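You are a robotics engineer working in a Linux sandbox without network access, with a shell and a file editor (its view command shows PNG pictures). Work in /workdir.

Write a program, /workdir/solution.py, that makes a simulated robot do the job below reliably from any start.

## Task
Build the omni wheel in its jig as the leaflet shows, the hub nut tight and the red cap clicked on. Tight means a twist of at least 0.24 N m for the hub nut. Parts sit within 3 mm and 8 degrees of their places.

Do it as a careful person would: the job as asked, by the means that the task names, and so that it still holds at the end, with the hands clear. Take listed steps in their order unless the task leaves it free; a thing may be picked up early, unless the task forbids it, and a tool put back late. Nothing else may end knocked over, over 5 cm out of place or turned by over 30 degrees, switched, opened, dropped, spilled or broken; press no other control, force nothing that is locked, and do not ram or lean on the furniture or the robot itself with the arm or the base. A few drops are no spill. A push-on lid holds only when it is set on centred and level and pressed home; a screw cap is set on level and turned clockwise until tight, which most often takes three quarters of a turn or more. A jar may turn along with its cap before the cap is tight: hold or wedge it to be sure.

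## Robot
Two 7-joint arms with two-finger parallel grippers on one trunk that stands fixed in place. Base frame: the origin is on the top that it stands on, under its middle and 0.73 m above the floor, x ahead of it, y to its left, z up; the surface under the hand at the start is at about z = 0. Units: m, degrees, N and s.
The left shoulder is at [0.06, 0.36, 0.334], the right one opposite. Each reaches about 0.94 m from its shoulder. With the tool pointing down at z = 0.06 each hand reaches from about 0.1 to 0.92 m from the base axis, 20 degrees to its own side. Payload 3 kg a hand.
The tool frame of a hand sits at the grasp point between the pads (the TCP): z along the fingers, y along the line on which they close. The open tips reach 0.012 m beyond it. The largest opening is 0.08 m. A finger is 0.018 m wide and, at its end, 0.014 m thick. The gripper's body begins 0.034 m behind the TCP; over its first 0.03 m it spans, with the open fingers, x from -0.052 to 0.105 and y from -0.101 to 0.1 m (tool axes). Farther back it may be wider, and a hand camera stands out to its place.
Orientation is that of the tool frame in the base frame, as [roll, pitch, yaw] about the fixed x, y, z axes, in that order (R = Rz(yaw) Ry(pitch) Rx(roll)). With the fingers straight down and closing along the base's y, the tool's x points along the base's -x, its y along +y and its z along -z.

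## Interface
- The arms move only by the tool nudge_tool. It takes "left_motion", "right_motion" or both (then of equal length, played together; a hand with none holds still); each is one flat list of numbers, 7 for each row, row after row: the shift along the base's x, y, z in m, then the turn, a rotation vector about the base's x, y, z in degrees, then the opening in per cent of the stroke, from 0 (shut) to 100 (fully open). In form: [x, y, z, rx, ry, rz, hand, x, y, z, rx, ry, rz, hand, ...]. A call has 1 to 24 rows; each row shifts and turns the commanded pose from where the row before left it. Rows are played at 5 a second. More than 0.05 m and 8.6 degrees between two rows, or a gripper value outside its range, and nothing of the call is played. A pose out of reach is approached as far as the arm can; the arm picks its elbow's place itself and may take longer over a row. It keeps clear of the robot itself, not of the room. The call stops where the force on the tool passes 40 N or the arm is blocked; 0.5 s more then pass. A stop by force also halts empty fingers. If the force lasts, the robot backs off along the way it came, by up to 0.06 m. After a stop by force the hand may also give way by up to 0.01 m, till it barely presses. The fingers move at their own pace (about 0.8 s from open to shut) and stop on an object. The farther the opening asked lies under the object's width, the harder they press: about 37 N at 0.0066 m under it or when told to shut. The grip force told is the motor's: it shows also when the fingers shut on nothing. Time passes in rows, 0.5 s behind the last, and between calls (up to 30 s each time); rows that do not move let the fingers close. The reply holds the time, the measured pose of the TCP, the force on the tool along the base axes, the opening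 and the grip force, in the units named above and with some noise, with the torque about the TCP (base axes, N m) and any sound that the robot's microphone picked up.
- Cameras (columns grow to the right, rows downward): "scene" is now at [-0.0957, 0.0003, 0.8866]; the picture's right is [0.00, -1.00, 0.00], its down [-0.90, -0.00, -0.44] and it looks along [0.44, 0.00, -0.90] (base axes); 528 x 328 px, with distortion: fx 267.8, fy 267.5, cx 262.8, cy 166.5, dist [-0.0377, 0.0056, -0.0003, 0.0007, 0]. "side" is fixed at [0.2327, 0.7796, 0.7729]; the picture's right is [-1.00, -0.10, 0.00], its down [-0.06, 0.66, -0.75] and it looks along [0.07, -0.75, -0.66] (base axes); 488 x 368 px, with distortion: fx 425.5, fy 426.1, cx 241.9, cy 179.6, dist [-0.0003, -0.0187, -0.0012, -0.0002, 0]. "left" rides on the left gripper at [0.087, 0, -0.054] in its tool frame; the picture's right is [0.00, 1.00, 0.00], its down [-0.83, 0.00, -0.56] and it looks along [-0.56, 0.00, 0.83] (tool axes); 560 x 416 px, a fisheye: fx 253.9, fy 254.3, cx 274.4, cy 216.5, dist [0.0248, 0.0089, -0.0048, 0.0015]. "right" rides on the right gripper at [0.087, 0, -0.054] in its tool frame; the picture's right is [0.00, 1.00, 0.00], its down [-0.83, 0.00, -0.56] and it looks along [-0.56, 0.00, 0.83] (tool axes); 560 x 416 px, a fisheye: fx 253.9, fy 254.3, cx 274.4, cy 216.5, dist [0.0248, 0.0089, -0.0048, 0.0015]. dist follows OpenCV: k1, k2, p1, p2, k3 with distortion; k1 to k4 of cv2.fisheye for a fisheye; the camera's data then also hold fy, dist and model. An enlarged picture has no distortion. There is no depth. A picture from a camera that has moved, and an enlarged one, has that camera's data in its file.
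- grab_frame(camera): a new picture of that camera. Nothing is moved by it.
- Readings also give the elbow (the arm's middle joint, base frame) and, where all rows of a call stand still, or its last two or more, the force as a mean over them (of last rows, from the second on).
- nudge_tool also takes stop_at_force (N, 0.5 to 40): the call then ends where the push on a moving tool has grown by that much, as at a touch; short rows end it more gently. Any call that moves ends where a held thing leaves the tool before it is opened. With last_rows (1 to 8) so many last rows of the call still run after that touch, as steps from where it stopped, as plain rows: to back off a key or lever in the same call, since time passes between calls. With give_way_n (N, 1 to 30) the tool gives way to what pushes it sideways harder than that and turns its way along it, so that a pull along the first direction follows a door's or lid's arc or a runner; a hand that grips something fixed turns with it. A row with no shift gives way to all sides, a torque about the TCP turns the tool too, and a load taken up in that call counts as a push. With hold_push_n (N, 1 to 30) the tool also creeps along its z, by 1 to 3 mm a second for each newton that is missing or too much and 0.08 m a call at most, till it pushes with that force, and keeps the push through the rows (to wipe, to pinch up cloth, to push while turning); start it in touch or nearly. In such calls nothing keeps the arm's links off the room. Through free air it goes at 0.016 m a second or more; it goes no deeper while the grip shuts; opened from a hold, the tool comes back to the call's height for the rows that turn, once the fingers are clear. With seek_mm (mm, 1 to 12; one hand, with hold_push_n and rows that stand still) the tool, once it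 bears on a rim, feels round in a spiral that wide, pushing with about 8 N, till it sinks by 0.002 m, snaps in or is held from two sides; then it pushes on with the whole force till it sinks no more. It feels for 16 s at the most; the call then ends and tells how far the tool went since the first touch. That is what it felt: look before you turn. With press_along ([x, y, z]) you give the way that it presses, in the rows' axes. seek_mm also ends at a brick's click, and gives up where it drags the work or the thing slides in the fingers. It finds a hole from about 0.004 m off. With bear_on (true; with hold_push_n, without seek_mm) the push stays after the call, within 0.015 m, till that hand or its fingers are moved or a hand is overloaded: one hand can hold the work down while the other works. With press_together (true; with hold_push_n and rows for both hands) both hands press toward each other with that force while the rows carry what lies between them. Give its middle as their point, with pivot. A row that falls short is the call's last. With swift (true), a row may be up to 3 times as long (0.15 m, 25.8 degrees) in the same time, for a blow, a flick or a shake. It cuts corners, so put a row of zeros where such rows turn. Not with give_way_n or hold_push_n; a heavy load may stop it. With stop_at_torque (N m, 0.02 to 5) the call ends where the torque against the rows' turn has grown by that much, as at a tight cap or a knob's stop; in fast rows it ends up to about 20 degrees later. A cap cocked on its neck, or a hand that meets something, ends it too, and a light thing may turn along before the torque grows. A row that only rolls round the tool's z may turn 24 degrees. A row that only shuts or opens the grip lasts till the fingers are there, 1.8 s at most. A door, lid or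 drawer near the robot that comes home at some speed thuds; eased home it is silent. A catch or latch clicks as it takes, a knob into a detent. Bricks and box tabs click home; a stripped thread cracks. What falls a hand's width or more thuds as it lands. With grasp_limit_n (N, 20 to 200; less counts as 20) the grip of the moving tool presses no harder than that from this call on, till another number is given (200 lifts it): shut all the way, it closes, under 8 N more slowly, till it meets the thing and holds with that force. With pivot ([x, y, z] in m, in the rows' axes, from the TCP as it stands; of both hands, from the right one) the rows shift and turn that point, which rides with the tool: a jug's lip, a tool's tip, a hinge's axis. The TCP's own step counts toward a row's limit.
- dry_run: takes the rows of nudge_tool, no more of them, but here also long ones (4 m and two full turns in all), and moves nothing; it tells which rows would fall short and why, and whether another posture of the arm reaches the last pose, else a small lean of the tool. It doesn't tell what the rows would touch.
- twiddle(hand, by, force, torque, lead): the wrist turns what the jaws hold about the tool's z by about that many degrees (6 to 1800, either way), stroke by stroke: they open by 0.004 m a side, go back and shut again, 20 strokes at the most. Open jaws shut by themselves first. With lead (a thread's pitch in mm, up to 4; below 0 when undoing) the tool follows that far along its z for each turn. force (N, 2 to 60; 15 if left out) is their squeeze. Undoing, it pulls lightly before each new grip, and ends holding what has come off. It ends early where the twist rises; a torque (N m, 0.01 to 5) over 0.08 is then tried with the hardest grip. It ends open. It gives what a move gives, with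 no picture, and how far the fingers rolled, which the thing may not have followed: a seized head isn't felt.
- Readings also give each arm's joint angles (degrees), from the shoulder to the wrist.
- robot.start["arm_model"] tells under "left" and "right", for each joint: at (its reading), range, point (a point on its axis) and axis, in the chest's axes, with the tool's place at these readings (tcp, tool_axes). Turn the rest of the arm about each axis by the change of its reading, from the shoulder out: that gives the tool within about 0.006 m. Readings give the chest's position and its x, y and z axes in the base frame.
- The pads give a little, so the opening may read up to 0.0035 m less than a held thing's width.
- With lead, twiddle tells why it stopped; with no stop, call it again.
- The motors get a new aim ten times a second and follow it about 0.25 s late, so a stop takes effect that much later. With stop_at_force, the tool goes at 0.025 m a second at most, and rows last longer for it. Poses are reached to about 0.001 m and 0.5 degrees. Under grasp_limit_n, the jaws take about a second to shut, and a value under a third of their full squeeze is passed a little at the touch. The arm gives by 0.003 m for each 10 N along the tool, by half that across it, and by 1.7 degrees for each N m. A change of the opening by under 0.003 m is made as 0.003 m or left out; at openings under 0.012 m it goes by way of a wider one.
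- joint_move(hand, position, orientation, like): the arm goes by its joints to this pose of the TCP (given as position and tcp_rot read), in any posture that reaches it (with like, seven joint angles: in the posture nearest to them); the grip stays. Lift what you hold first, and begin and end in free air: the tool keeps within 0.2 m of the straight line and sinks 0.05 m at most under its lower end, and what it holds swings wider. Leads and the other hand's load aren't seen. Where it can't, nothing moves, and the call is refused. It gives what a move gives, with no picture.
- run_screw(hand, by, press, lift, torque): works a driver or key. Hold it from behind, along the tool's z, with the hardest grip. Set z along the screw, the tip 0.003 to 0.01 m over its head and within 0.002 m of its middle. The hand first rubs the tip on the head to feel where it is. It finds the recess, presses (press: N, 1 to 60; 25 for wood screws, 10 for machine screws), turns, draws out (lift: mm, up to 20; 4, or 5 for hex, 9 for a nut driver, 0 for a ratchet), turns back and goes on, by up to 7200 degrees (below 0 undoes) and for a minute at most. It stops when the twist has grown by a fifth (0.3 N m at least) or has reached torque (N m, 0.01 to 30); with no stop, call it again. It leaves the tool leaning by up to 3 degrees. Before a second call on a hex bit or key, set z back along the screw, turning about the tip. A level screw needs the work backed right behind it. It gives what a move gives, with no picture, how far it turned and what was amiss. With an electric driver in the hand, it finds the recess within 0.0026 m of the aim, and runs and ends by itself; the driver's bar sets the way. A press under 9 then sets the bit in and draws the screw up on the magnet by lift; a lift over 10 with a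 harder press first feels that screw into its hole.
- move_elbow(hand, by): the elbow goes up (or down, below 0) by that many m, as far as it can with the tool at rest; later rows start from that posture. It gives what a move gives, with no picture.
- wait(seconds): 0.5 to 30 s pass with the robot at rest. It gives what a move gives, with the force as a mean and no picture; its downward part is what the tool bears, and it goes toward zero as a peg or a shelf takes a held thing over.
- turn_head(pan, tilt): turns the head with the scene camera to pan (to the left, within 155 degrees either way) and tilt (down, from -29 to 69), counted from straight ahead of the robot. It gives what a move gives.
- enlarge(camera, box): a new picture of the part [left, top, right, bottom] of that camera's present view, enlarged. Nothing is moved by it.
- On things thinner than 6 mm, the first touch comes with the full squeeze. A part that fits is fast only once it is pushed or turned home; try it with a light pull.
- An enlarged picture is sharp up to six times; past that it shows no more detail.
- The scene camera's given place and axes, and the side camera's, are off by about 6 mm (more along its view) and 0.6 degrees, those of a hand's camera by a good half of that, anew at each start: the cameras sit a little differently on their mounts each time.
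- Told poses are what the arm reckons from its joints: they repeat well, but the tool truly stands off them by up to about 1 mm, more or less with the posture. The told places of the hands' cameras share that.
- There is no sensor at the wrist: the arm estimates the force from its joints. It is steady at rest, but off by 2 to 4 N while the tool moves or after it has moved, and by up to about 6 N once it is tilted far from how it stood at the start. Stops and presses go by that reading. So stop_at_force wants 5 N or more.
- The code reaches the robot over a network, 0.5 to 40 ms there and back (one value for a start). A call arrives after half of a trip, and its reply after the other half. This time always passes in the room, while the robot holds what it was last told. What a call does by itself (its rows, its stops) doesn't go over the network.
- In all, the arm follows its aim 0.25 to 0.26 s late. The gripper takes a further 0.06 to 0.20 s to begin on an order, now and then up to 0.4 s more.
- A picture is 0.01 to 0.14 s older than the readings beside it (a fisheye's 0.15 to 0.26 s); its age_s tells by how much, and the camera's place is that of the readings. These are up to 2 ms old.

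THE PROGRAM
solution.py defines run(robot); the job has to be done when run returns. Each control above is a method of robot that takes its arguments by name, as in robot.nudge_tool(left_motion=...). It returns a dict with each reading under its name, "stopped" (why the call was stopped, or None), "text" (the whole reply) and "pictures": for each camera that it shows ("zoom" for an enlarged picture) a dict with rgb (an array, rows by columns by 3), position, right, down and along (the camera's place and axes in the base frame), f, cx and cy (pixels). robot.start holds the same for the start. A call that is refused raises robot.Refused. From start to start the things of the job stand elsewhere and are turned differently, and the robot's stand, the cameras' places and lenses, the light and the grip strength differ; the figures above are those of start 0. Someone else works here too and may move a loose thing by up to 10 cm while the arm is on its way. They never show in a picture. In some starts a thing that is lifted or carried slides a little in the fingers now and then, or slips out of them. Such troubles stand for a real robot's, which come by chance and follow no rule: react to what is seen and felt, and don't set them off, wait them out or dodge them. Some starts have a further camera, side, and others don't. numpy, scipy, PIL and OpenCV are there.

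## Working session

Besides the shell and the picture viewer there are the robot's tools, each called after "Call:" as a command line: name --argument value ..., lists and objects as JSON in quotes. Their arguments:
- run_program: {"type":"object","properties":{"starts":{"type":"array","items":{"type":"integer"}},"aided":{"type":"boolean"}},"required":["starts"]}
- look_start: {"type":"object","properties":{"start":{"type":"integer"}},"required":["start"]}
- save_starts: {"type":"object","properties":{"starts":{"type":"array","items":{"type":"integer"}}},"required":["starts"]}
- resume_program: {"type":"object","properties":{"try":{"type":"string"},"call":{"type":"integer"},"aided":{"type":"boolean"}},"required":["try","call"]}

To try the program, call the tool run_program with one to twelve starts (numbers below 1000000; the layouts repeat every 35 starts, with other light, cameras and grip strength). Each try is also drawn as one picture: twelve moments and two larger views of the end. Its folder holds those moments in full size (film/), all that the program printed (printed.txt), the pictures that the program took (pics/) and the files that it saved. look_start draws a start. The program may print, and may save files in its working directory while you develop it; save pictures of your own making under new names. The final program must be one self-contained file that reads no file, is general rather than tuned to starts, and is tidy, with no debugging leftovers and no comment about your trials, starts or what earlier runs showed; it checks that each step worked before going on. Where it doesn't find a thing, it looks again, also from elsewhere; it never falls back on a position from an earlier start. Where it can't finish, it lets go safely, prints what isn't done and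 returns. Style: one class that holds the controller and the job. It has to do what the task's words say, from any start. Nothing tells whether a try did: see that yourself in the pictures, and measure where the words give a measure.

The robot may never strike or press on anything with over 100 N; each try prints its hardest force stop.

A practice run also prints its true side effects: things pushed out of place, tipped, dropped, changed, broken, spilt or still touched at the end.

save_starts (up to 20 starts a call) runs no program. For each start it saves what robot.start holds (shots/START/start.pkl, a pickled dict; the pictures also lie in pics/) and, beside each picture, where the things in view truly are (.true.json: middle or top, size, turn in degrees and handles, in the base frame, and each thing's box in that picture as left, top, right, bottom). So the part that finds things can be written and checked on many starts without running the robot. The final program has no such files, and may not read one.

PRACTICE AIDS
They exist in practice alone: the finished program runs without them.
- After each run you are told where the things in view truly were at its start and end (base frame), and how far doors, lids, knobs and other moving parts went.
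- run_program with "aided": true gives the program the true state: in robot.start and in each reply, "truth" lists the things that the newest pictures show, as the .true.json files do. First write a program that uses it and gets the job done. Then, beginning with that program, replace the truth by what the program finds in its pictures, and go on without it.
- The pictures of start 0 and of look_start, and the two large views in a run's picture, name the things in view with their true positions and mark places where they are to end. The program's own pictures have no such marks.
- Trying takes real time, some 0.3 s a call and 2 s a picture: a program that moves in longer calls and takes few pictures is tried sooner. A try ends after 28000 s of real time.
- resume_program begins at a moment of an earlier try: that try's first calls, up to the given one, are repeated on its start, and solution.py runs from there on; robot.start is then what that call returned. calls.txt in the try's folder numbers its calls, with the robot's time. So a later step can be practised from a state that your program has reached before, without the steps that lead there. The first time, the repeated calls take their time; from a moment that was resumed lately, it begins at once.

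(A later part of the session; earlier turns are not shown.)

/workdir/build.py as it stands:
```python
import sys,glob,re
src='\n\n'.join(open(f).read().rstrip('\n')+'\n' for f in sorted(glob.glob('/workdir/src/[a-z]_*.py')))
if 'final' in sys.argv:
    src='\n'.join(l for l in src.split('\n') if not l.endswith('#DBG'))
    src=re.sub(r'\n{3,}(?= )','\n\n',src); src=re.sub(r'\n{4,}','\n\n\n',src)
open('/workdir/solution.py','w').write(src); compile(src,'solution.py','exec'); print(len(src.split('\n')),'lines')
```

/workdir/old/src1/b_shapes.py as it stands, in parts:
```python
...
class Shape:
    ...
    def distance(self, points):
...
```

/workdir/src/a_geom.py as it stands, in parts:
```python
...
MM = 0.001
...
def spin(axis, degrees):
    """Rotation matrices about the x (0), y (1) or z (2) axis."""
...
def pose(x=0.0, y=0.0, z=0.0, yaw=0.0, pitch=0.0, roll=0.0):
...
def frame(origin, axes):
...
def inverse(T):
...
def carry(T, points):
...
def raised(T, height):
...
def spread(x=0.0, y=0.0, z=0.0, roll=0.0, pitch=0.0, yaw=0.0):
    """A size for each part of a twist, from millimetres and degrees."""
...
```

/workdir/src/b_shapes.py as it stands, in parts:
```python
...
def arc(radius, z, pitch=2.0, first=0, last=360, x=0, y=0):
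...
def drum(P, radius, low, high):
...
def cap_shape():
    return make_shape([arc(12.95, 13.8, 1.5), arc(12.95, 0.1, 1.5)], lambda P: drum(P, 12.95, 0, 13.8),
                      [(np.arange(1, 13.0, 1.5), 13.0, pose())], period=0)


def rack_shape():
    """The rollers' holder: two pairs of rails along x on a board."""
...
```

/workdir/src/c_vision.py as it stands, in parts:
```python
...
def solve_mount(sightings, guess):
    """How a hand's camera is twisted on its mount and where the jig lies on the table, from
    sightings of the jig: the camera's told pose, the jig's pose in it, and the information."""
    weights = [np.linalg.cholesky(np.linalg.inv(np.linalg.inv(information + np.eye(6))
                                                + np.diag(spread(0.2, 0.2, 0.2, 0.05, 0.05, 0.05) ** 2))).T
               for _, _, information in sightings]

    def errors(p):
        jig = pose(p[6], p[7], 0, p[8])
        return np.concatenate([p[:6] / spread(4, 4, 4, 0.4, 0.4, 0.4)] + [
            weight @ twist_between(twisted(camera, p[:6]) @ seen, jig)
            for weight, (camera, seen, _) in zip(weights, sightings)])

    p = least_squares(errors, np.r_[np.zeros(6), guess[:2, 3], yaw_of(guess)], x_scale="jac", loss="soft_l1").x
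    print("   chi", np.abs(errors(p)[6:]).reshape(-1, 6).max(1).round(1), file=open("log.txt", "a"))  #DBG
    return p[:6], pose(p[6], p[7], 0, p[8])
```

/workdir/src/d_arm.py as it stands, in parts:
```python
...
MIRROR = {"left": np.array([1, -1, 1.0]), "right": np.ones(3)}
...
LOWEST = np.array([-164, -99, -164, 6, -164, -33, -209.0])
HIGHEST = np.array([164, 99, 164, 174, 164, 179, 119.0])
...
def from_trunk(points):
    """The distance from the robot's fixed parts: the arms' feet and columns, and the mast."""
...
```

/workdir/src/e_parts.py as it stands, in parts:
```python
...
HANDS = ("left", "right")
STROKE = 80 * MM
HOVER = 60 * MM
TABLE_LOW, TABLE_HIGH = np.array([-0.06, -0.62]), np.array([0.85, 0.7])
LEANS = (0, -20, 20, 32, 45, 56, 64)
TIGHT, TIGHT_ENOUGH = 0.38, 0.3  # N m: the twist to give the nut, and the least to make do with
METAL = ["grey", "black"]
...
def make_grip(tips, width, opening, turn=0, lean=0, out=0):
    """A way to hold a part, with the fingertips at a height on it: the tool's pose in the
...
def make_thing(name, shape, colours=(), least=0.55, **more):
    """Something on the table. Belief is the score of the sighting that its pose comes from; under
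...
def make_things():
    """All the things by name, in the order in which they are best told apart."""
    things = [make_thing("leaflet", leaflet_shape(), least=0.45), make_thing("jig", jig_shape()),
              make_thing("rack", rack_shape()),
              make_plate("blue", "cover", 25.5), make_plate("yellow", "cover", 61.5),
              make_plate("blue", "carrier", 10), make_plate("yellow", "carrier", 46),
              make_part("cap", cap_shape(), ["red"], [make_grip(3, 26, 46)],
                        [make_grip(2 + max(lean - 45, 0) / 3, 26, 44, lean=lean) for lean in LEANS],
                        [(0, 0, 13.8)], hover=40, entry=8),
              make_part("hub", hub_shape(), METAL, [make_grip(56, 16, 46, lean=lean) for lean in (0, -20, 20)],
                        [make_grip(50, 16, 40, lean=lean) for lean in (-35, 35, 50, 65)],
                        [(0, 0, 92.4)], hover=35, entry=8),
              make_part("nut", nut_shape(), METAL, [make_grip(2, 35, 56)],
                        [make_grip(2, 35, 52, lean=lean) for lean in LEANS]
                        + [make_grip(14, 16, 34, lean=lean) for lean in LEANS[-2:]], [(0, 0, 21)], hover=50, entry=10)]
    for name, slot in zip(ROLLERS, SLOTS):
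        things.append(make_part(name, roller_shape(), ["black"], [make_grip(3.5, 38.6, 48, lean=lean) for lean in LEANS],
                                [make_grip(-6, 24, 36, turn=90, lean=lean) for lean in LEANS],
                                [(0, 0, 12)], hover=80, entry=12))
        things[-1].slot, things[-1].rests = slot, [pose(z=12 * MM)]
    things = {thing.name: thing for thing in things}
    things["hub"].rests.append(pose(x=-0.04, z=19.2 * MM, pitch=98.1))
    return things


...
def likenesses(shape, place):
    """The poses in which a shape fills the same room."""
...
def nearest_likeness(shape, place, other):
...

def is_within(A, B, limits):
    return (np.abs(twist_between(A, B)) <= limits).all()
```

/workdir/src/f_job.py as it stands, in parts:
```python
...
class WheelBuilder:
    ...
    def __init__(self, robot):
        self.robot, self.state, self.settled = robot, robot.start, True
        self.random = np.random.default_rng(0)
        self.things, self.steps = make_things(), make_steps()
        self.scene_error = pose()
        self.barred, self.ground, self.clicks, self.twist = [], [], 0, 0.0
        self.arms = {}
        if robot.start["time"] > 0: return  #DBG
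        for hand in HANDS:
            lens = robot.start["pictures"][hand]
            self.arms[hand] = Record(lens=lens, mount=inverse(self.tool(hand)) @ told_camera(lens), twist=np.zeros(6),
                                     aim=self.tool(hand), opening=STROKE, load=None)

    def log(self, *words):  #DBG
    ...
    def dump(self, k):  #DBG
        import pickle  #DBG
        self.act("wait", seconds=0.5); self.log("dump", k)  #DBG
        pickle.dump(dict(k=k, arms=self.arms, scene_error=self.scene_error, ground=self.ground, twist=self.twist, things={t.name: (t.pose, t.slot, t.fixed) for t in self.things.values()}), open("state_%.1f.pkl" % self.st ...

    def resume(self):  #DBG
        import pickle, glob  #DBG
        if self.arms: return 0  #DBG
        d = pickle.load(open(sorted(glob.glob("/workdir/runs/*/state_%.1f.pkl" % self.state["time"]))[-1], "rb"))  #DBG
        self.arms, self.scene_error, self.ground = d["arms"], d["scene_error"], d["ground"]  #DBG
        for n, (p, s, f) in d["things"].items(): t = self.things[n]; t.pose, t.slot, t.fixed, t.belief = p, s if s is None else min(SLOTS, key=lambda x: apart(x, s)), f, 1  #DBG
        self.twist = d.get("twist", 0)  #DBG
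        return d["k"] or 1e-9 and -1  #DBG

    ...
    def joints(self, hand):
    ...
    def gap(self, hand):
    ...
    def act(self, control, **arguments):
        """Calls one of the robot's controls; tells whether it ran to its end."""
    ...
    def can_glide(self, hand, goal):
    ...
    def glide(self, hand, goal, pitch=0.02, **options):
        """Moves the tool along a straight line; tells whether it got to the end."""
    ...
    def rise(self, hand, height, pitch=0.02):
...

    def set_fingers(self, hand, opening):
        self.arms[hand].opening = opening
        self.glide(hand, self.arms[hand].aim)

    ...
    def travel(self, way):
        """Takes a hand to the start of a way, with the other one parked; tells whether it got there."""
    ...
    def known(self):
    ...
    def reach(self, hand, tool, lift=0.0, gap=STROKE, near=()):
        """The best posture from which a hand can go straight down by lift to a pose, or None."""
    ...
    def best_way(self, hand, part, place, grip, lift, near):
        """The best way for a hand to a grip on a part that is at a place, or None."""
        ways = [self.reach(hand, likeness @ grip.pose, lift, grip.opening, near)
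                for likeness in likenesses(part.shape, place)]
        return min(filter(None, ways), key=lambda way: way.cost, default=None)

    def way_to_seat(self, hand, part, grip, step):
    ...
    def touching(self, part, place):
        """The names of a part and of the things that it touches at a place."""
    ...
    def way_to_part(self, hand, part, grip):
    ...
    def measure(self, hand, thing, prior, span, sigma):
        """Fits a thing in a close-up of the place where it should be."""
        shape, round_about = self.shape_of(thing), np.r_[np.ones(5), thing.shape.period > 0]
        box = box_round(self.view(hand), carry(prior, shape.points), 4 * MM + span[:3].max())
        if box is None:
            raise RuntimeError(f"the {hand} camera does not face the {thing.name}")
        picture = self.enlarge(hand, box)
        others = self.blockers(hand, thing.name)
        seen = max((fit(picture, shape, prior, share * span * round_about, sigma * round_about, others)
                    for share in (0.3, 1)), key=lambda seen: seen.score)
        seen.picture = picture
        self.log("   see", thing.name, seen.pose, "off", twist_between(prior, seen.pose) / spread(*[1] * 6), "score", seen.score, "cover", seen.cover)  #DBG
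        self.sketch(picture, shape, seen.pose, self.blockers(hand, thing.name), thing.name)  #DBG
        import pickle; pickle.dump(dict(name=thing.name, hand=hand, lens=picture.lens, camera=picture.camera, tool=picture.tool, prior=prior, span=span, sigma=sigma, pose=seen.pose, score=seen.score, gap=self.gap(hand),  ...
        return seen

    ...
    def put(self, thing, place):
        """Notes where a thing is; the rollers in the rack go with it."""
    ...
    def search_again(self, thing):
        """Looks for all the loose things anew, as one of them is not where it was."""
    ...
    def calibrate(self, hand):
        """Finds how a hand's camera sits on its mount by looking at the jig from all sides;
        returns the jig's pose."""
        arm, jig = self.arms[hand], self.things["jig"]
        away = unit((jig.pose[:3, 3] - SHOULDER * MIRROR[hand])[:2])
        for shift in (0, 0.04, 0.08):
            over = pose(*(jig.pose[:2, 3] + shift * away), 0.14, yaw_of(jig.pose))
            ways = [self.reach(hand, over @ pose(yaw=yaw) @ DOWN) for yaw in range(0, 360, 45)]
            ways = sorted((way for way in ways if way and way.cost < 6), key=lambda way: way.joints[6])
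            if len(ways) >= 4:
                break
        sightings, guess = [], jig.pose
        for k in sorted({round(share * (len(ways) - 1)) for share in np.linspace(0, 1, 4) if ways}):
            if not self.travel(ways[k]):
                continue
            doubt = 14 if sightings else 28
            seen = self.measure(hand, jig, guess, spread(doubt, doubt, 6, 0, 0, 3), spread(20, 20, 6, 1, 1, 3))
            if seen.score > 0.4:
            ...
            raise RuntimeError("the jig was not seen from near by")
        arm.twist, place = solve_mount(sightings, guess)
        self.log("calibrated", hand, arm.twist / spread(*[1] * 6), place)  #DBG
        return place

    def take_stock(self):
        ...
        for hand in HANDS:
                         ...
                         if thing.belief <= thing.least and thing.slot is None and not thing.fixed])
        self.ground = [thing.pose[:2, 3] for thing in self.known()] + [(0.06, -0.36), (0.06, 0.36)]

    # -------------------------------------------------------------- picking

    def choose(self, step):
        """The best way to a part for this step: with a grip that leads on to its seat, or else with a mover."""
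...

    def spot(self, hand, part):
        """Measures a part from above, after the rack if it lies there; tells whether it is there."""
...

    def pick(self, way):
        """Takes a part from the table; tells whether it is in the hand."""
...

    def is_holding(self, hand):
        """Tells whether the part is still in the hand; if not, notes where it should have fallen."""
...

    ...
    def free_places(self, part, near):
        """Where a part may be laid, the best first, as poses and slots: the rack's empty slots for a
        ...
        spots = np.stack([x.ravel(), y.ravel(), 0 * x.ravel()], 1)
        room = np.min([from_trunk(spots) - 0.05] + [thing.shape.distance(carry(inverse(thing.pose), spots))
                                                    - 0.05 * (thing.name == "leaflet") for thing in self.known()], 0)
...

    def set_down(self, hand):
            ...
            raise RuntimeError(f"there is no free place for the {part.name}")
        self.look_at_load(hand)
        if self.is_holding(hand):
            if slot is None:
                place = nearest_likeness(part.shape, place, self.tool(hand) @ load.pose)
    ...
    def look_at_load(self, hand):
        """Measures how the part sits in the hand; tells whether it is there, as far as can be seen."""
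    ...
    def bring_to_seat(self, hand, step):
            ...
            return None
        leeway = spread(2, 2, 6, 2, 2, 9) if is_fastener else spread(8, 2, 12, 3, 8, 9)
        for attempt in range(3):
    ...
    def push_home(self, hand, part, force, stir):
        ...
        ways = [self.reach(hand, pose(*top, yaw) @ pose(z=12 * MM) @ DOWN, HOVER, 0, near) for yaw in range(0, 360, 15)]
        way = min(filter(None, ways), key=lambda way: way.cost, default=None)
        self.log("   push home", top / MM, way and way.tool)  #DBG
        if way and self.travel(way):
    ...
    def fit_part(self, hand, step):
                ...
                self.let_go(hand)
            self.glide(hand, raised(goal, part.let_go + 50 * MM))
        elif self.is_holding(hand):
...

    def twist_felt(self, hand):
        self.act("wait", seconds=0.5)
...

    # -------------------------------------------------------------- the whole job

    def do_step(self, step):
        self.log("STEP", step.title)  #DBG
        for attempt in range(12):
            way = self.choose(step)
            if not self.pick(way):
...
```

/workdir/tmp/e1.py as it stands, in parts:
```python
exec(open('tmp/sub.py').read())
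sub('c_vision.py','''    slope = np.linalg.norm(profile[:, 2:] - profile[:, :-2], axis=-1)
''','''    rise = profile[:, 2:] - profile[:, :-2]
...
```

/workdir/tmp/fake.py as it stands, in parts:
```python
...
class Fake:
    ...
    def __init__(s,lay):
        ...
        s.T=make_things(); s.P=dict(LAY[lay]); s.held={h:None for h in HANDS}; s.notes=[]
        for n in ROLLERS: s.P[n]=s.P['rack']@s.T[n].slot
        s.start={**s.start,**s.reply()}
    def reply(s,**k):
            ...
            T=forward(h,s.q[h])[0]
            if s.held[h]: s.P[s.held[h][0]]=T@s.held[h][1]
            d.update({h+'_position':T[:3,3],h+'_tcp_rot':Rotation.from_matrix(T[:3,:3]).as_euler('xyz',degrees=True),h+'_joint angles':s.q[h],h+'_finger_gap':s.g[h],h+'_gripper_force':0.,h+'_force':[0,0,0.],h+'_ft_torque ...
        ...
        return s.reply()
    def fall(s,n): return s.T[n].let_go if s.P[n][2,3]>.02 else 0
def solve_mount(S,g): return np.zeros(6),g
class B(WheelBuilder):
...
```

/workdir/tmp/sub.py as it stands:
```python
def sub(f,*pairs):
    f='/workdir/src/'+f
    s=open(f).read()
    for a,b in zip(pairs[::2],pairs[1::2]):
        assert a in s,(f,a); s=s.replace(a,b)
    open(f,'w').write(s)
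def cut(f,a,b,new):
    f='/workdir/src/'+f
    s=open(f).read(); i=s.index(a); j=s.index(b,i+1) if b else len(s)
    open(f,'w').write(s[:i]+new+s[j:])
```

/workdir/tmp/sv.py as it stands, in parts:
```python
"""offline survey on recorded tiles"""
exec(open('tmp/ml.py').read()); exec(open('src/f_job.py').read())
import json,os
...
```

```bash
cd /workdir && sed -n '/^ 450.7/,/^ 491.2/p' runs/021_start86/log.txt | cut -c1-260; sed -n '/^ 357.0/,/^ 420/p' runs/021_start88/log.txt | cut -c1-260 | head -40; cat tmp/rf.py
```

```text
 450.7 dump 11
 450.7 STEP roller 4 of the yellow carrier
 450.7 pick roller 6 left (256.7 -350.3 36.7 | 180.0 20.1 90.3) [65 44.1 10 96.9 -1.8 20.3 -17] 5.63
 454.1      dry run: left hand would fall short: row 6 (row 6: the arm would meet the robot's body; short by 0.019 m and 0.0 degrees; no clear posture reaches the last pose from here; it does with the tool turned by [0.0, 14.0, -5.0] degrees about the base axe
 454.1 pick roller 6 left (256.7 -350.3 34.4 | 180.0 0.1 90.3) [59.3 52.5 20.8 77.4 -20.4 53.7 -5] 5.43
 457.1      dry run: left hand would fall short: row 7 (row 7: the arm would meet the robot's body; short by 0.017 m and 0.0 degrees; no clear posture reaches the last pose from here; it does with the tool turned by [0.0, 15.0, 0.0] degrees about the base axes
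 457.1 pick roller 6 left (256.7 -350.3 34.4 | -180.0 -0.1 -89.7) [59.3 52.5 20.8 77.4 -20.4 53.7 -185] 5.87
 463.4      dry run: left hand would fall short: row 7 (row 7: the arm would meet the robot's body; short by 0.017 m and 0.0 degrees; no clear posture reaches the last pose from here; it does with the tool turned by [-11.0, 11.0, 0.0] degrees about the base ax
 463.4 pick roller 6 left (256.7 -350.3 37.3 | -180.0 -32.1 -89.7) [52.9 46.6 20.7 102.6 -21.6 3.5 -185] 5.98
 463.4      via left (257.2 -364.5 220.0 | -179.7 -16.1 -90.5)
 466.9      dry run: left hand would fall short: row 3 (row 3: the arm would meet the robot's body; short by 0.02 m and 0.0 degrees; no clear posture reaches the last pose from here; it does with the tool turned by [-11.0, 9.0, -6.0] degrees about the base axe
 466.9 pick roller 6 left (256.7 -350.3 36.7 | -180.0 -20.1 -89.7) [54.6 46.3 21 96.3 -20.3 21.7 -185] 6.05
 468.7      dry run: left hand would fall short: row 3, 4 (row 3: the arm would meet the robot's body; short by 0.004 m and 0.0 degrees; no clear posture reaches the last pose from here; it does with the tool turned by [-11.0, 10.0, -4.0] degrees about the bas
 468.7 pick roller 6 left (256.7 -350.3 37.2 | -180.0 -45.1 -89.7) [52.4 49.7 19.4 105.6 -23.5 -15.4 -185] 6.84
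 471.0      dry run: left hand would fall short: row 3, 4 (row 3: the arm would meet the robot's body; short by 0.006 m and 0.0 degrees; no clear posture reaches the last pose from here; it does with the tool turned by [-15.0, 0.0, 0.0] degrees about the base 
 471.0 pick roller 6 left (256.7 -350.3 24.9 | 179.9 -0.0 0.3) [50.8 57.2 33.3 76.2 -33.7 56.3 -89] 6.59
 471.0      via left (256.0 -376.4 220.0 | 164.3 -16.5 -43.4)
 482.6    see rack (296.1 -324.8 -1.0 | -0.0 0.1 90.4) off [-0.6 -1.6 0 -0 0 0.1] score 0.74 cover 0.94
 482.6    see roller 6 (257.3 -350.8 19.6 | -0.0 0.1 90.4) off [0.2 1 0.7 0 -0 0] score 0.73 cover 0.81
 487.5    see roller 6 (257.6 -350.8 20.2 | -0.0 0.1 90.4) off [0 -0.4 0.6 -0 -0 -0] score 0.71 cover 0.74
 488.8    gap 21.30 33.80
 491.2 set down roller 6 (334.3 -350.5 18.9 | -0.0 0.1 90.4) [67.8 56.6 1.7 67.6 -1.7 55.7 -110] 0.38
 357.0 dump 7
 357.0 STEP yellow carrier
 357.0 pick yellow carrier right (241.7 401.4 15.0 | 180.0 0.0 27.6) [50.6 77.9 56.7 52.4 -58.9 72.6 -113] 5.34
 357.0      via right (330.5 1.2 160.0 | -180.0 0.2 -177.7) (475.3 269.2 148.9 | 164.7 -19.4 5.2)
 365.9      dry run: right hand would fall short: row 2, 3, 4, 5, 6 (row 2: the arm would meet the other arm; short by 0.01 m and 0.0 degrees; another posture of the arm reaches the last pose)
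 365.9 pick yellow carrier right (288.2 386.8 14.0 | -180.0 -0.0 162.6) [73 63.3 0 56.9 -0 59.9 90.4] 5.97
 367.4      via right (171.9 308.4 83.9 | 161.0 35.0 -18.6) (441.4 128.8 217.5 | 157.7 -33.3 -81.2)
 367.4      refused right [50.6 68.2 62.8 49.1 -56.1 85.7 -114.6] [31.2 80.4 67.6 73.6 -33.3 77.2 -78.4] it found no way there; nothing moved
 367.4      via right (543.8 246.4 222.9 | -177.3 17.2 177.6)
 379.0    see yellow carrier (237.8 414.2 0.1 | 0.0 -0.0 24.3) off [2.5 13.2 0.1 0 -0 -3.3] score 0.17 cover 1.00
 388.9       hits rack 0.76g(296 -192 88) 0.50y(297 -164 88) 0.48b(295 -213 88)
 388.9       hits yellow cover 0.86y(490 219 12) 0.55y(284 477 28)
 388.9       hits yellow carrier 0.67y(282 474 28)
 388.9       hits cap 0.86r(326 -384 0)
 388.9       hits nut 0.74g(356 102 -0) 0.43g(49 -278 0) 0.40g(4 445 0)
 388.9 pick yellow carrier left (281.9 474.3 15.0 | 180.0 0.0 27.9) [0.4 13.6 -35.5 152.9 -153.3 -17.8 -32] 5.36
 406.4    see yellow carrier (281.9 480.2 -0.4 | -0.0 -0.0 28.0) off [2.7 5.2 -0.4 -0 -0 0.1] score 0.92 cover 1.00
 411.5    see yellow carrier (281.7 480.4 -0.2 | 0.1 0.1 -152.0) off [0 -0.3 0.2 0.1 0 -0] score 0.92 cover 0.93
 413.2    gap 57.80 24.80
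 415.7 fit yellow carrier left (330.3 -0.5 69.6 | 180.0 0.1 135.0) [53.2 1.1 -0 146.9 -0.1 32 8.2] 1.58
 423.8      other posture left [53.2 1.1 -0 146.9 -0.1 32 8.2] [41.6 1.1 11.4 146.9 -0.6 31.7 8.5]
 424.8    see yellow carrier (330.8 -0.8 144.5 | 0.3 -0.5 -45.0) off [0.1 -0 -0.2 0.2 -0.2 0.1] score 0.89 cover 0.84
 424.8    see hub (329.9 0.3 8.1 | 0.0 0.2 91.6) off [1 0.5 0 0.1 0.1 1.6] score 0.48 cover 0.51
 433.5    peck 0 height 0.01 err [0.9 -0.2] [-1.1 0.9 3.7]
 436.6    see yellow carrier (330.8 0.5 54.1 | 0.2 0.1 -43.5) off [0.6 0.6 0 0.4 0.2 -0.1] score 0.90 cover 0.94
 437.9 dump 8
 437.9 STEP roller 1 of the yellow carrier
 437.9 pick roller 2 left (333.3 -219.6 35.3 | -180.0 0.0 88.0) [62.7 34.4 2.2 106.5 -2 39.1 -26] 0.59
 444.7    see rack (297.2 -192.7 -0.6 | -0.1 0.0 88.0) off [-0.4 -1 -0.6 -0.1 0 -0] score 0.68 cover 0.80
 444.7    see roller 2 (334.2 -220.9 19.3 | -0.1 0.0 88.0) off [-0.9 -0 -0 -0 0 0.1] score 0.79 cover 0.86
 450.0    see roller 2 (334.0 -220.9 19.8 | 0.1 -0.0 -92.2) off [0 -0.2 0.5 0 0 -0.2] score 0.73 cover 0.86
 451.7    gap 37.00 24.70
 454.2 fit roller 2 left (361.3 -28.4 82.1 | 180.0 0.0 136.5) [52.2 6.5 0 138.9 -0 34.6 8.7] 0.32
 458.4    see roller 2 (361.2 -29.4 146.9 | 0.1 0.0 -43.5) off [0.7 -0.3 0.3 0.2 0 -0] score 0.89 cover 0.57
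 458.4    see yellow carrier (330.7 0.4 54.1 | 0.1 0.0 -43.5) off [0 -0.1 0 0.1 0 -0] score 0.88 cover 0.95
 464.9    peck 0 height -0.42 err [-0.2 -1] [-0.6 -0.2 3.6]
 468.0    see roller 2 (360.1 -29.3 65.9 | 0.5 0.0 -44.0) off [-0.3 -1.3 -0.7 0.4 -0 -0.5] score 0.85 cover 0.53
 469.2 dump 9
 469.2 STEP roller 2 of the yellow carrier
 469.2 pick roller 6 left (258.3 -217.3 34.7 | 179.9 0.0 88.0) [71.1 30.4 0 113.9 -0.1 35.7 -20.9] 0.70
exec(open('tmp/ml.py').read())
import re
ok={},{}
rows=[]
for f in sorted(glob.glob('runs/01[6-9]*/log.txt')):
    for l in open(f):
        m=re.search(r'(refused|NO WAY) (left|right) \[(.*?)\] \[(.*?)\]',l)
        if m:
            a,b=(np.array(m.group(k).split(),float) for k in (3,4))
            rows.append((f[5:-8],m.group(1),m.group(2),a,b))
def comp(hand,q,gap=.05):
    tool,c=forward(hand,q)
    balls=np.vstack([hand_balls(),finger_balls(gap)]); p=carry(tool,balls[:,:3])
    other='left' if hand=='right' else 'right'
    ot,oc=forward(other,PARKED)
    d=from_trunk(p)-balls[:,3]; e=from_trunk(c[FAR])-RADII[FAR]
    P=np.vstack([c[OUTER],p]); R=np.r_[RADII[OUTER],balls[:,3]]
    return "tcp %s hand-trunk %4.0f (%2d z%3.0f) far-trunk %4.0f (%d z%3.0f) hand-upper %4.0f wrist-upper %4.0f other %4.0f"%((tool[:3,3]/MM).round().astype(int),d.min()/MM,d.argmin(),p[d.argmin(),2]/MM,e.min()/MM,e.argmin(),c[FAR][e.argmin(),2]/MM,
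      between_balls(p,balls[:,3],c[UPPER],RADII[UPPER])/MM,between_balls(c[FAR],RADII[FAR],c[UPPER],RADII[UPPER])/MM,
      between_balls(P,R,np.vstack([oc,carry(ot,[[0,0,-.06]])]),np.r_[RADII,.11])/MM)
for r,k,h,a,b in rows:
    if k=='NO WAY':
        print(r[4:],h); print('   ok ',comp(h,a)); print('   BAD',comp(h,b),b)
print(forward('right',PARKED)[0][:3,3])
print()
seen=[]
for f in sorted(glob.glob('runs/01[6-9]*/log.txt')):
    cur=None
    for l in open(f):
        m=re.search(r'pick (.*?) (left|right) \((.*?)\) \[(.*?)\]',l)
        if m: cur=m
        if 'dry run' in l and cur: tag='DRY '
        elif '   gap' in l and cur: tag='good'
        else: continue
        h=cur.group(2); v=np.array(cur.group(3).replace('|','').split(),float); q=np.array(cur.group(4).split(),float)
        T=frame(v[:3]*MM,Rotation.from_euler('xyz',v[3:],degrees=True).as_matrix())
        ps=postures(h,T); q2=ps[np.abs(ps-q).sum(1).argmin()]
        gap={'rol':.048,'hub':.046,'nut':.054,'cap':.046}.get(cur.group(1)[:3],.06)
        s=comp(h,q2,gap)
        if float(s.split('hand-trunk')[1].split()[0])<25 or float(s.split('far-trunk')[1].split()[0])<20 or tag=='DRY ': print(tag,f[9:-8],h,cur.group(1),s)
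        cur=None
```

```bash
cd /workdir && cat > tmp/e2.py <<'EOF'
exec(open('tmp/sub.py').read())
sub('b_shapes.py','[arc(12.95, 13.8, 1.5), arc(12.95, 0.1, 1.5)], lambda P: drum(P, 12.95, 0, 13.8),\n                      [(np.arange(1, 13.0, 1.5), 13.0, pose())]',
    '[arc(12.45, 14.1, 1.5), arc(13, 0, 1.5)], lambda P: drum(P, 12.45, 0, 14.1),\n                      [(np.arange(1.5, 13.0, 1.5), 13.0, pose())]')
sub('c_vision.py','p[:6] / spread(4, 4, 4, 0.4, 0.4, 0.4)','p[:6] / spread(3, 3, 6, 0.4, 0.4, 0.4)',
'''    sightings of the jig: the camera's told pose, the jig's pose in it, and the information."""''',
'''    sightings of the jig: the camera's told pose, the jig's pose in it, and the information.
    Also tells how many of the sightings agree with that."""''',
'''    return p[:6], pose(p[6], p[7], 0, p[8])''','''    return p[:6], pose(p[6], p[7], 0, p[8]), (np.abs(errors(p)[6:]).reshape(-1, 6).max(1) < 5).sum()''')
sub('e_parts.py','TIGHT, TIGHT_ENOUGH = 0.38, 0.3 ','TIGHT, TIGHT_ENOUGH = 0.45, 0.33 ',
'HOVER = 60 * MM\n','HOVER = 60 * MM\nRACK_SHIFT = 40 * MM\n',
'''              make_thing("rack", rack_shape()),''','''              make_thing("rack", rack_shape(), movers=[make_grip(8, 36, 48, out=x) for x in (-52, 0, 52)]),''',
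'[(0, 0, 13.8)], hover=40','[(0, 0, 14)], hover=40',
'''[make_grip(56, 16, 46, lean=lean) for lean in (0, -20, 20)],
                        [make_grip(50, 16, 40, lean=lean) for lean in (-35, 35, 50, 65)],''',
'''[make_grip(54, 16, 44, lean=lean) for lean in (0, -20, 20, 35)],
                        [make_grip(50, 16, 40, lean=lean) for lean in (-35, 35, 50, 65)],''')
sub('f_job.py',
'self.barred, self.ground, self.clicks, self.twist = [], [], 0, 0.0','self.barred, self.table, self.rack_may_move = [], None, True\n        self.clicks, self.twist = 0, 0.0',
'ground=self.ground','ground=self.table','self.scene_error, self.ground = d','self.scene_error, self.table = d',
'for share in (0.3, 1))','for share in (0, 0.3, 1))',
'''spread(doubt, doubt, 6, 0, 0, 3), spread(20, 20, 6, 1, 1, 3))''','''spread(doubt, doubt, 18, 0, 0, 3), spread(20, 20, 12, 0.6, 0.6, 3))''',
'''        arm.twist, place = solve_mount(sightings, guess)
''','''        arm.twist, place, agreeing = solve_mount(sightings, guess)
        if agreeing < 2:
            raise RuntimeError(f"the {hand} camera's views of the jig do not agree")
''',
'''        self.ground = [thing.pose[:2, 3] for thing in self.known()] + [(0.06, -0.36), (0.06, 0.36)]
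''','''        points = np.vstack([carry(thing.pose, thing.shape.points) for thing in self.known()]
                           + [(0.06, -0.45, 0), (0.06, 0.45, 0)])
        self.table = cv2.convexHull(points[points[:, 2] < 0.03, :2].astype(np.float32))
''',
'''    def set_fingers(self, hand, opening):''','''    def roll(self, hand, angle):
        """Turns the tool about its z till the arm's last joint stands at about this angle."""
        turn = (angle - self.joints(hand)[6]) * MIRROR[hand][1]
        for _ in range(3):
            self.glide(hand, self.arms[hand].aim @ pose(yaw=turn / 3))

    def set_fingers(self, hand, opening):''',
'leeway = spread(2, 2, 6, 2, 2, 9)','leeway = spread(2.5, 2, 6, 3, 3, 9)',
'for attempt in range(12):\n            way = self.choose(step)','for attempt in range(25):\n            way = self.choose(step)')
cut('f_job.py','    def choose(self, step):','    def spot(self','''    def ways_for(self, step, parts):
        """The ways to parts for a step: with grips that lead on to the seat, or else with movers."""
        ways = []
        for hand, grip in itertools.product(HANDS, parts[0].grips):
            onward = self.way_to_seat(hand, parts[0], grip, step)
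            for way in filter(None, [self.way_to_part(hand, part, grip) for part in parts if onward]):
                way.cost, way.is_final = way.cost + onward.cost, True
                ways.append(way)
        if cheapest(ways).cost > 7:
            for hand, part, grip in itertools.product(HANDS, parts, parts[0].movers):
                if way := self.way_to_part(hand, part, grip):
                    way.cost, way.is_final = way.cost + 5, False
                    ways.append(way)
        return ways

    def choose(self, step):
        """The best way to a part for this step."""
        parts = [self.things[name] for name in step.parts if not self.things[name].fixed]
        parts = [part for part in parts if part.astray] or parts
        for part in parts:
            if part.pose is None:
                self.search_again(part if part.slot is None else self.things["rack"])
        ways = self.ways_for(step, parts)
        if cheapest(ways).cost > 7.5 and self.rack_may_move and all(part.slot is not None for part in parts):
            self.shift_rack(step, parts)
            ways = self.ways_for(step, parts)
        if not ways:
            raise RuntimeError("no hand reaches the part")
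        return cheapest(ways)

    def room_at(self, points, things):
        return np.min([thing.shape.distance(carry(inverse(thing.pose), points)) for thing in things], 0)

    def best_shift(self, step, rollers):
        """The small shift of the rack, if any, after which its rollers are easiest to reach."""
        rack = self.things["rack"]
        start, rim = rack.pose, carry(rack.pose, rack.shape.points * (1, 1, 0.2))
        others = [thing for thing in self.known() if thing is not rack and thing.slot is None]
        options = []
        for shift in RACK_SHIFT * spin(2, np.arange(0, 360, 30))[..., 0]:
            swept = np.vstack([rim + share * shift for share in (0.4, 0.7, 1)])
            if self.room_at(swept, others).min() > 4 * MM and from_trunk(swept).min() > from_trunk(rim).min(initial=0.01):
                self.put(rack, pose(*shift) @ start)
                cost = sum(min(cheapest(self.ways_for(step, [roller])).cost, 20) for roller in rollers)
                options.append(Record(shift=pose(*shift), cost=cost))
        self.put(rack, start)
        return cheapest(options).shift if options else None

    def shift_rack(self, step, rollers):
        """Takes the rack by its inner rails and draws it a little aside, once at the most."""
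        rack = self.things["rack"]
        for attempt in range(4):
            ways = [self.way_to_part(hand, rack, grip) for hand in HANDS for grip in rack.movers]
            shift, way = self.best_shift(step, rollers), cheapest(ways)
            self.log("shift rack", shift, way)  #DBG
            if shift is None or not any(ways):
                return
            if self.grasp(way) is not None:
                held = inverse(self.tool(way.hand)) @ rack.pose
                self.glide(way.hand, shift @ self.arms[way.hand].aim, 4 * MM, stop_at_force=15)
                self.put(rack, self.tool(way.hand) @ held)
                self.rack_may_move, self.barred = False, []
                self.set_fingers(way.hand, way.grip.opening)
                self.rise(way.hand, HOVER)
                return

''')
cut('f_job.py','    def pick(self, way):','    def is_holding(self','''    def grasp(self, way):
        """Shuts the fingers on a thing; returns its pose, or None if they are not on it."""
        hand, part, grip = way.hand, way.part, way.grip
        self.log("pick", part.name, hand, way.tool, way.joints, way.cost)  #DBG
        if not self.travel(way):
            return None
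        self.set_fingers(hand, grip.opening)
        if not self.spot(hand, part):
            return None
        place = nearest_likeness(part.shape, part.pose, way.tool @ inverse(grip.pose))
        tool = place @ grip.pose
        if not self.reach(hand, tool, HOVER, grip.opening, self.touching(part, place)):
            return None
        self.glide(hand, raised(tool, HOVER))
        if not (self.can_glide(hand, tool) and self.glide(hand, tool, stop_at_force=9)):
            self.barred.append((hand, tool))
            self.glide(hand, raised(tool, HOVER))
            return None
        seen = self.measure(hand, part, place, spread(4, 4, 0, 0, 0, 4), spread(4, 4, 0.5, 0.1, 0.1, 4))
        if seen.score > 0.4:
            centred = frame(np.r_[(seen.pose @ grip.pose)[:2, 3], tool[2, 3]], (seen.pose @ grip.pose)[:3, :3])
            if not is_within(centred, self.tool(hand), spread(1, 0.7, 5, 5, 5, 1.5)):
                self.glide(hand, centred, stop_at_force=9)
            self.set_fingers(hand, 0)
            self.log("   gap", self.gap(hand) / MM, self.state[hand + "_gripper_force"])  #DBG
            if -4.5 * MM < self.gap(hand) - grip.width < 2.5 * MM:
                return place
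            self.set_fingers(hand, grip.opening)
        self.glide(hand, raised(tool, HOVER))
        return None

    def pick(self, way):
        """Takes a part from the table; tells whether it is in the hand."""
        hand, part, place = way.hand, way.part, self.grasp(way)
        if place is not None:
            self.arms[hand].load = Record(part=part, grip=way.grip, pose=inverse(way.grip.pose), gap=self.gap(hand),
                                          origin=place, slot=part.slot)
            part.pose, part.slot, part.astray, part.misses = None, None, False, []
            self.rise(hand, 10 * MM, 3 * MM)
            self.rise(hand, HOVER - 10 * MM)
        return self.is_holding(hand)

''')
cut('f_job.py','        room = np.min([from_trunk(spots)','        self.look_at_load(hand)\n        if self.is_holding(hand):\n            if slot','''        room = np.min([self.room_at(spots, self.known()), from_trunk(spots) - 0.05,
                       self.room_at(spots, [self.things["leaflet"]]) - 0.05], 0)
        radius = np.hypot(*part.shape.points[:, :2].T).max()
        merit = np.minimum(room - radius, 0.05) - 0.08 * np.linalg.norm(spots - near, axis=1)
        for k, yaw in itertools.product(np.argsort(-merit)[::2], (0, 45)):
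            if room[k] > radius + 0.012 and cv2.pointPolygonTest(self.table, spots[k, :2], True) > radius:
                yield pose(*spots[k, :2], 0, yaw) @ part.rests[0], None

    def way_to_free_place(self, hand):
        """A way to lay the part in the hand where it can be taken with a proper grip."""
        load, ways = self.arms[hand].load, []
        for place, slot in self.free_places(load.part, self.tool(hand)[:3, 3]):
            near = self.touching(load.part, place)
            if way := self.best_way(hand, load.part, place, load.grip, HOVER, near):
                again = cheapest([self.best_way(other, load.part, place, load.part.grips[0], HOVER, near) for other in HANDS])
                way.place, way.slot, way.cost = place, slot, max(way.cost - 1.5, min(again.cost, 20))
                ways.append(way)
                if way.cost < 2.5 or len(ways) > 40:
                    break
        if not ways:
            raise RuntimeError(f"there is no free place for the {load.part.name}")
        self.log("set down", load.part.name, cheapest(ways).place, cheapest(ways).joints, cheapest(ways).cost)  #DBG
        return cheapest(ways)

    def set_down(self, hand):
        """Lays the part in the hand in a free place."""
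        load, way = self.arms[hand].load, self.way_to_free_place(hand)
        while not self.travel(way) and self.is_holding(hand):
            way = self.way_to_free_place(hand)
        part, place, slot = load.part, way.place, way.slot
''')
sub('f_job.py','''        ways = [self.reach(hand, likeness @ grip.pose, lift, grip.opening, near)
                for likeness in likenesses(part.shape, place)]
        return min(filter(None, ways), key=lambda way: way.cost, default=None)
''','''        return cheapest([self.reach(hand, likeness @ grip.pose, lift, grip.opening, near)
                         for likeness in likenesses(part.shape, place)])
''','''        way = min(filter(None, ways), key=lambda way: way.cost, default=None)
''','''        way = cheapest(ways)
''','cheapest(ways).cost > 7:','least_cost(ways) > 7:','cheapest(ways).cost > 7.5','least_cost(ways) > 7.5',
'min(cheapest(self.ways_for(step, [roller])).cost, 20)','least_cost(self.ways_for(step, [roller]))',
'if shift is None or not any(ways):','if shift is None or way is None:',
'''again = cheapest([self.best_way(other, load.part, place, load.part.grips[0], HOVER, near) for other in HANDS])''',
'''again = [self.best_way(other, load.part, place, load.part.grips[0], HOVER, near) for other in HANDS]''','min(again.cost, 20)','least_cost(again)')
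sub('e_parts.py','def is_within(A, B, limits):','''def cheapest(ways):
    return min(filter(None, ways), key=lambda way: way.cost, default=None)


def least_cost(ways):
    return cheapest(ways).cost if any(ways) else 30


def is_within(A, B, limits):''')
cut('f_job.py','    def twist_felt(self','    # -------------------------------------------------------------- the whole job','''    def turn_on(self, hand):
        """Turns the tool a little in the way that tightens; returns the twist that it feels."""
        self.glide(hand, self.arms[hand].aim @ pose(yaw=2))
        return self.state[hand + "_ft_torque"][2]

    def tighten(self, hand, wrist):
        """Turns the nut on with a hard grip, a little at a time, past this angle of the last joint;
        returns the highest twist that it bore."""
        opening, twists = self.arms[hand].opening, []
        self.roll(hand, np.clip(wrist, LOWEST[6] + 70, HIGHEST[6] - 70) - 50 * MIRROR[hand][1])
        idle = np.median([self.turn_on(hand) for _ in range(5)])
        self.set_fingers(hand, 0)
        while len(twists) < 45 and max(twists, default=0) < TIGHT:
            twists.append(self.turn_on(hand) - idle)
        self.log("      twists", idle, np.rint(np.array(twists) * 100))  #DBG
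        self.set_fingers(hand, opening)
        return max(twists)

    def screw_on(self, hand, goal):
        """Runs the nut down the stud, watching how far it has come, and tightens it."""
        arm, wrist = self.arms[hand], self.joints(hand)[6]
        nut, seat = arm.load.part, goal @ arm.load.pose
        self.glide(hand, raised(goal, nut.entry - 4 * MM), MM, stop_at_force=5)
        height = self.tool(hand)[2, 3] - goal[2, 3]
        self.log("   touch at", height / MM, np.array(self.state[hand + "_force"]))  #DBG
        nut.pose, arm.opening, arm.load = seat, arm.load.grip.opening, None
        for _ in range(10):
            runs_freely = self.act("twiddle", hand=hand, by=720, force=20, torque=0.1, lead=1.5)
            arm.aim = self.tool(hand)
            self.log("   twiddle", arm.aim, self.state["fingers rolled"], self.state["strokes"], self.joints(hand))  #DBG
            seen = self.measure(hand, nut, raised(seat, max(height - 2 * MM, 0)), spread(3, 3, 5), spread(3, 3, 5, 1, 1))
            if seen.score < 0.3:
                return
            height = seen.pose[2, 3] - seat[2, 3]
            self.glide(hand, raised(nearest_likeness(nut.shape, goal, arm.aim), height))
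            if not runs_freely and height < 1.5 * MM:
                self.twist = max(self.twist, self.tighten(hand, wrist))
                if self.twist >= TIGHT_ENOUGH:
                    return
        raise RuntimeError("the nut does not come tight")

''')
sub('f_job.py','self.glide(hand, raised(goal, part.let_go + 50 * MM))','self.rise(hand, goal[2, 3] + part.let_go + 50 * MM - self.arms[hand].aim[2, 3])')
EOF
python3 tmp/e2.py && python3 build.py && sed -i 's/def solve_mount(S,g): return np.zeros(6),g/def solve_mount(S,g): return np.zeros(6),g,4/' tmp/fake.py && sed -i "s/for n in ROLLERS: s.P\[n\]=s.P\['rack'\]@s.T\[n\].slot/for n in ROLLERS: s.P[n]=s.P['rack']@s.T[n].slot/; s/            if s.held\[h\]: s.P\[s.held\[h\]\[0\]\]=T@s.held\[h\]\[1\]/            if s.held[h] and s.held[h][0]=='rack':\n                for n in ROLLERS:\n                    if s.P[n][2,3]<.022: s.P[n]=T@s.held[h][1]@inverse(s.P['rack'])@s.P[n]\n            if s.held[h]: s.P[s.held[h][0]]=T@s.held[h][1]/; s/return s.T\[n\].let_go if/return getattr(s.T[n],'let_go',0) if/" tmp/fake.py && OMP_NUM_THREADS=1 timeout 500 python3 tmp/fake.py 34 17 4 v; grep -a "shift rack" -A8 /tmp/fk/log.txt | tail -12 | cut -c1-200
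```

```text
1670 lines
34 365s cpu28 The wheel is built; the nut bore a twist of 1.00 N m.  [('p', 'yellow carrier', 'r', 3.7)] []
17 340s cpu27 The wheel is built; the nut bore a twist of 1.00 N m.  [('p', 'hub', 'l', 4.9)] []
4 397s cpu22 The wheel is built; the nut bore a twist of 1.00 N m.  [('p', 'hub', 'l', 4.7), ('p', 'blue carrier', 'l', 4.6), ('p', 'yellow carrier', 'r', 5.8), ('s', 'yellow carrier', '', 0.4), ('p', 'yellow carrier', 'l', 5.1), ('p', 'roller 8', 'r', 3.5), ('p', 'roller 4', 'l', 4.7), ('p', 'roller 3', 'l', 4.9), ('p', 'cap', 'r', 5.3), ('f', 'cap', 'r', 4.9)] []
 268.2 shift rack (34.6 20.0 0.0 | 0.0 0.0 0.0) namespace(hand='left', tool=array([[ 3.90731128e-01,  9.20504853e-01, -4.78507626e-17,
         2.35818019e-01],
       [ 9.20504853e-01, -3.90731128e-01, -1.12729332e-16,
        -1.69008748e-01],
       [-1.22464680e-16,  0.00000000e+00, -1.00000000e+00,
         2.00000000e-02],
       [ 0.00000000e+00,  0.00000000e+00,  0.00000000e+00,
         1.00000000e+00]]), joints=array([ 7.16149974e+01,  2.56864903e+01,  5.50398238e-04,  1.25348150e+02,
       -4.92623852e-04,  2.89653600e+01, -4.13840756e+01]), cost=np.float64(0.5946896974974151), part=namespace(name='rack', shape=namespace(edges=array([[-94.525     ,  13.        ,  22.        ,   1
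```

```bash
cd /workdir && cat > tmp/e3.py <<'EOF'
exec(open('tmp/sub.py').read())
sub('f_job.py','leeway = spread(2.5, 2, 6, 3, 3, 9)','leeway = spread(2, 2, 6, 3, 3, 9)',
'self.log("shift rack", shift, way)','self.log("shift rack", shift, way and way.cost)',
'''        nut.pose, arm.opening, arm.load = seat, arm.load.grip.opening, None
''','''        centred = seat @ arm.load.grip.pose
        nut.pose, arm.opening, arm.load = seat, arm.load.grip.opening, None
''','nearest_likeness(nut.shape, goal, arm.aim)','nearest_likeness(nut.shape, centred, arm.aim)')
EOF
python3 tmp/e3.py && python3 build.py
```

```text
1671 lines
```

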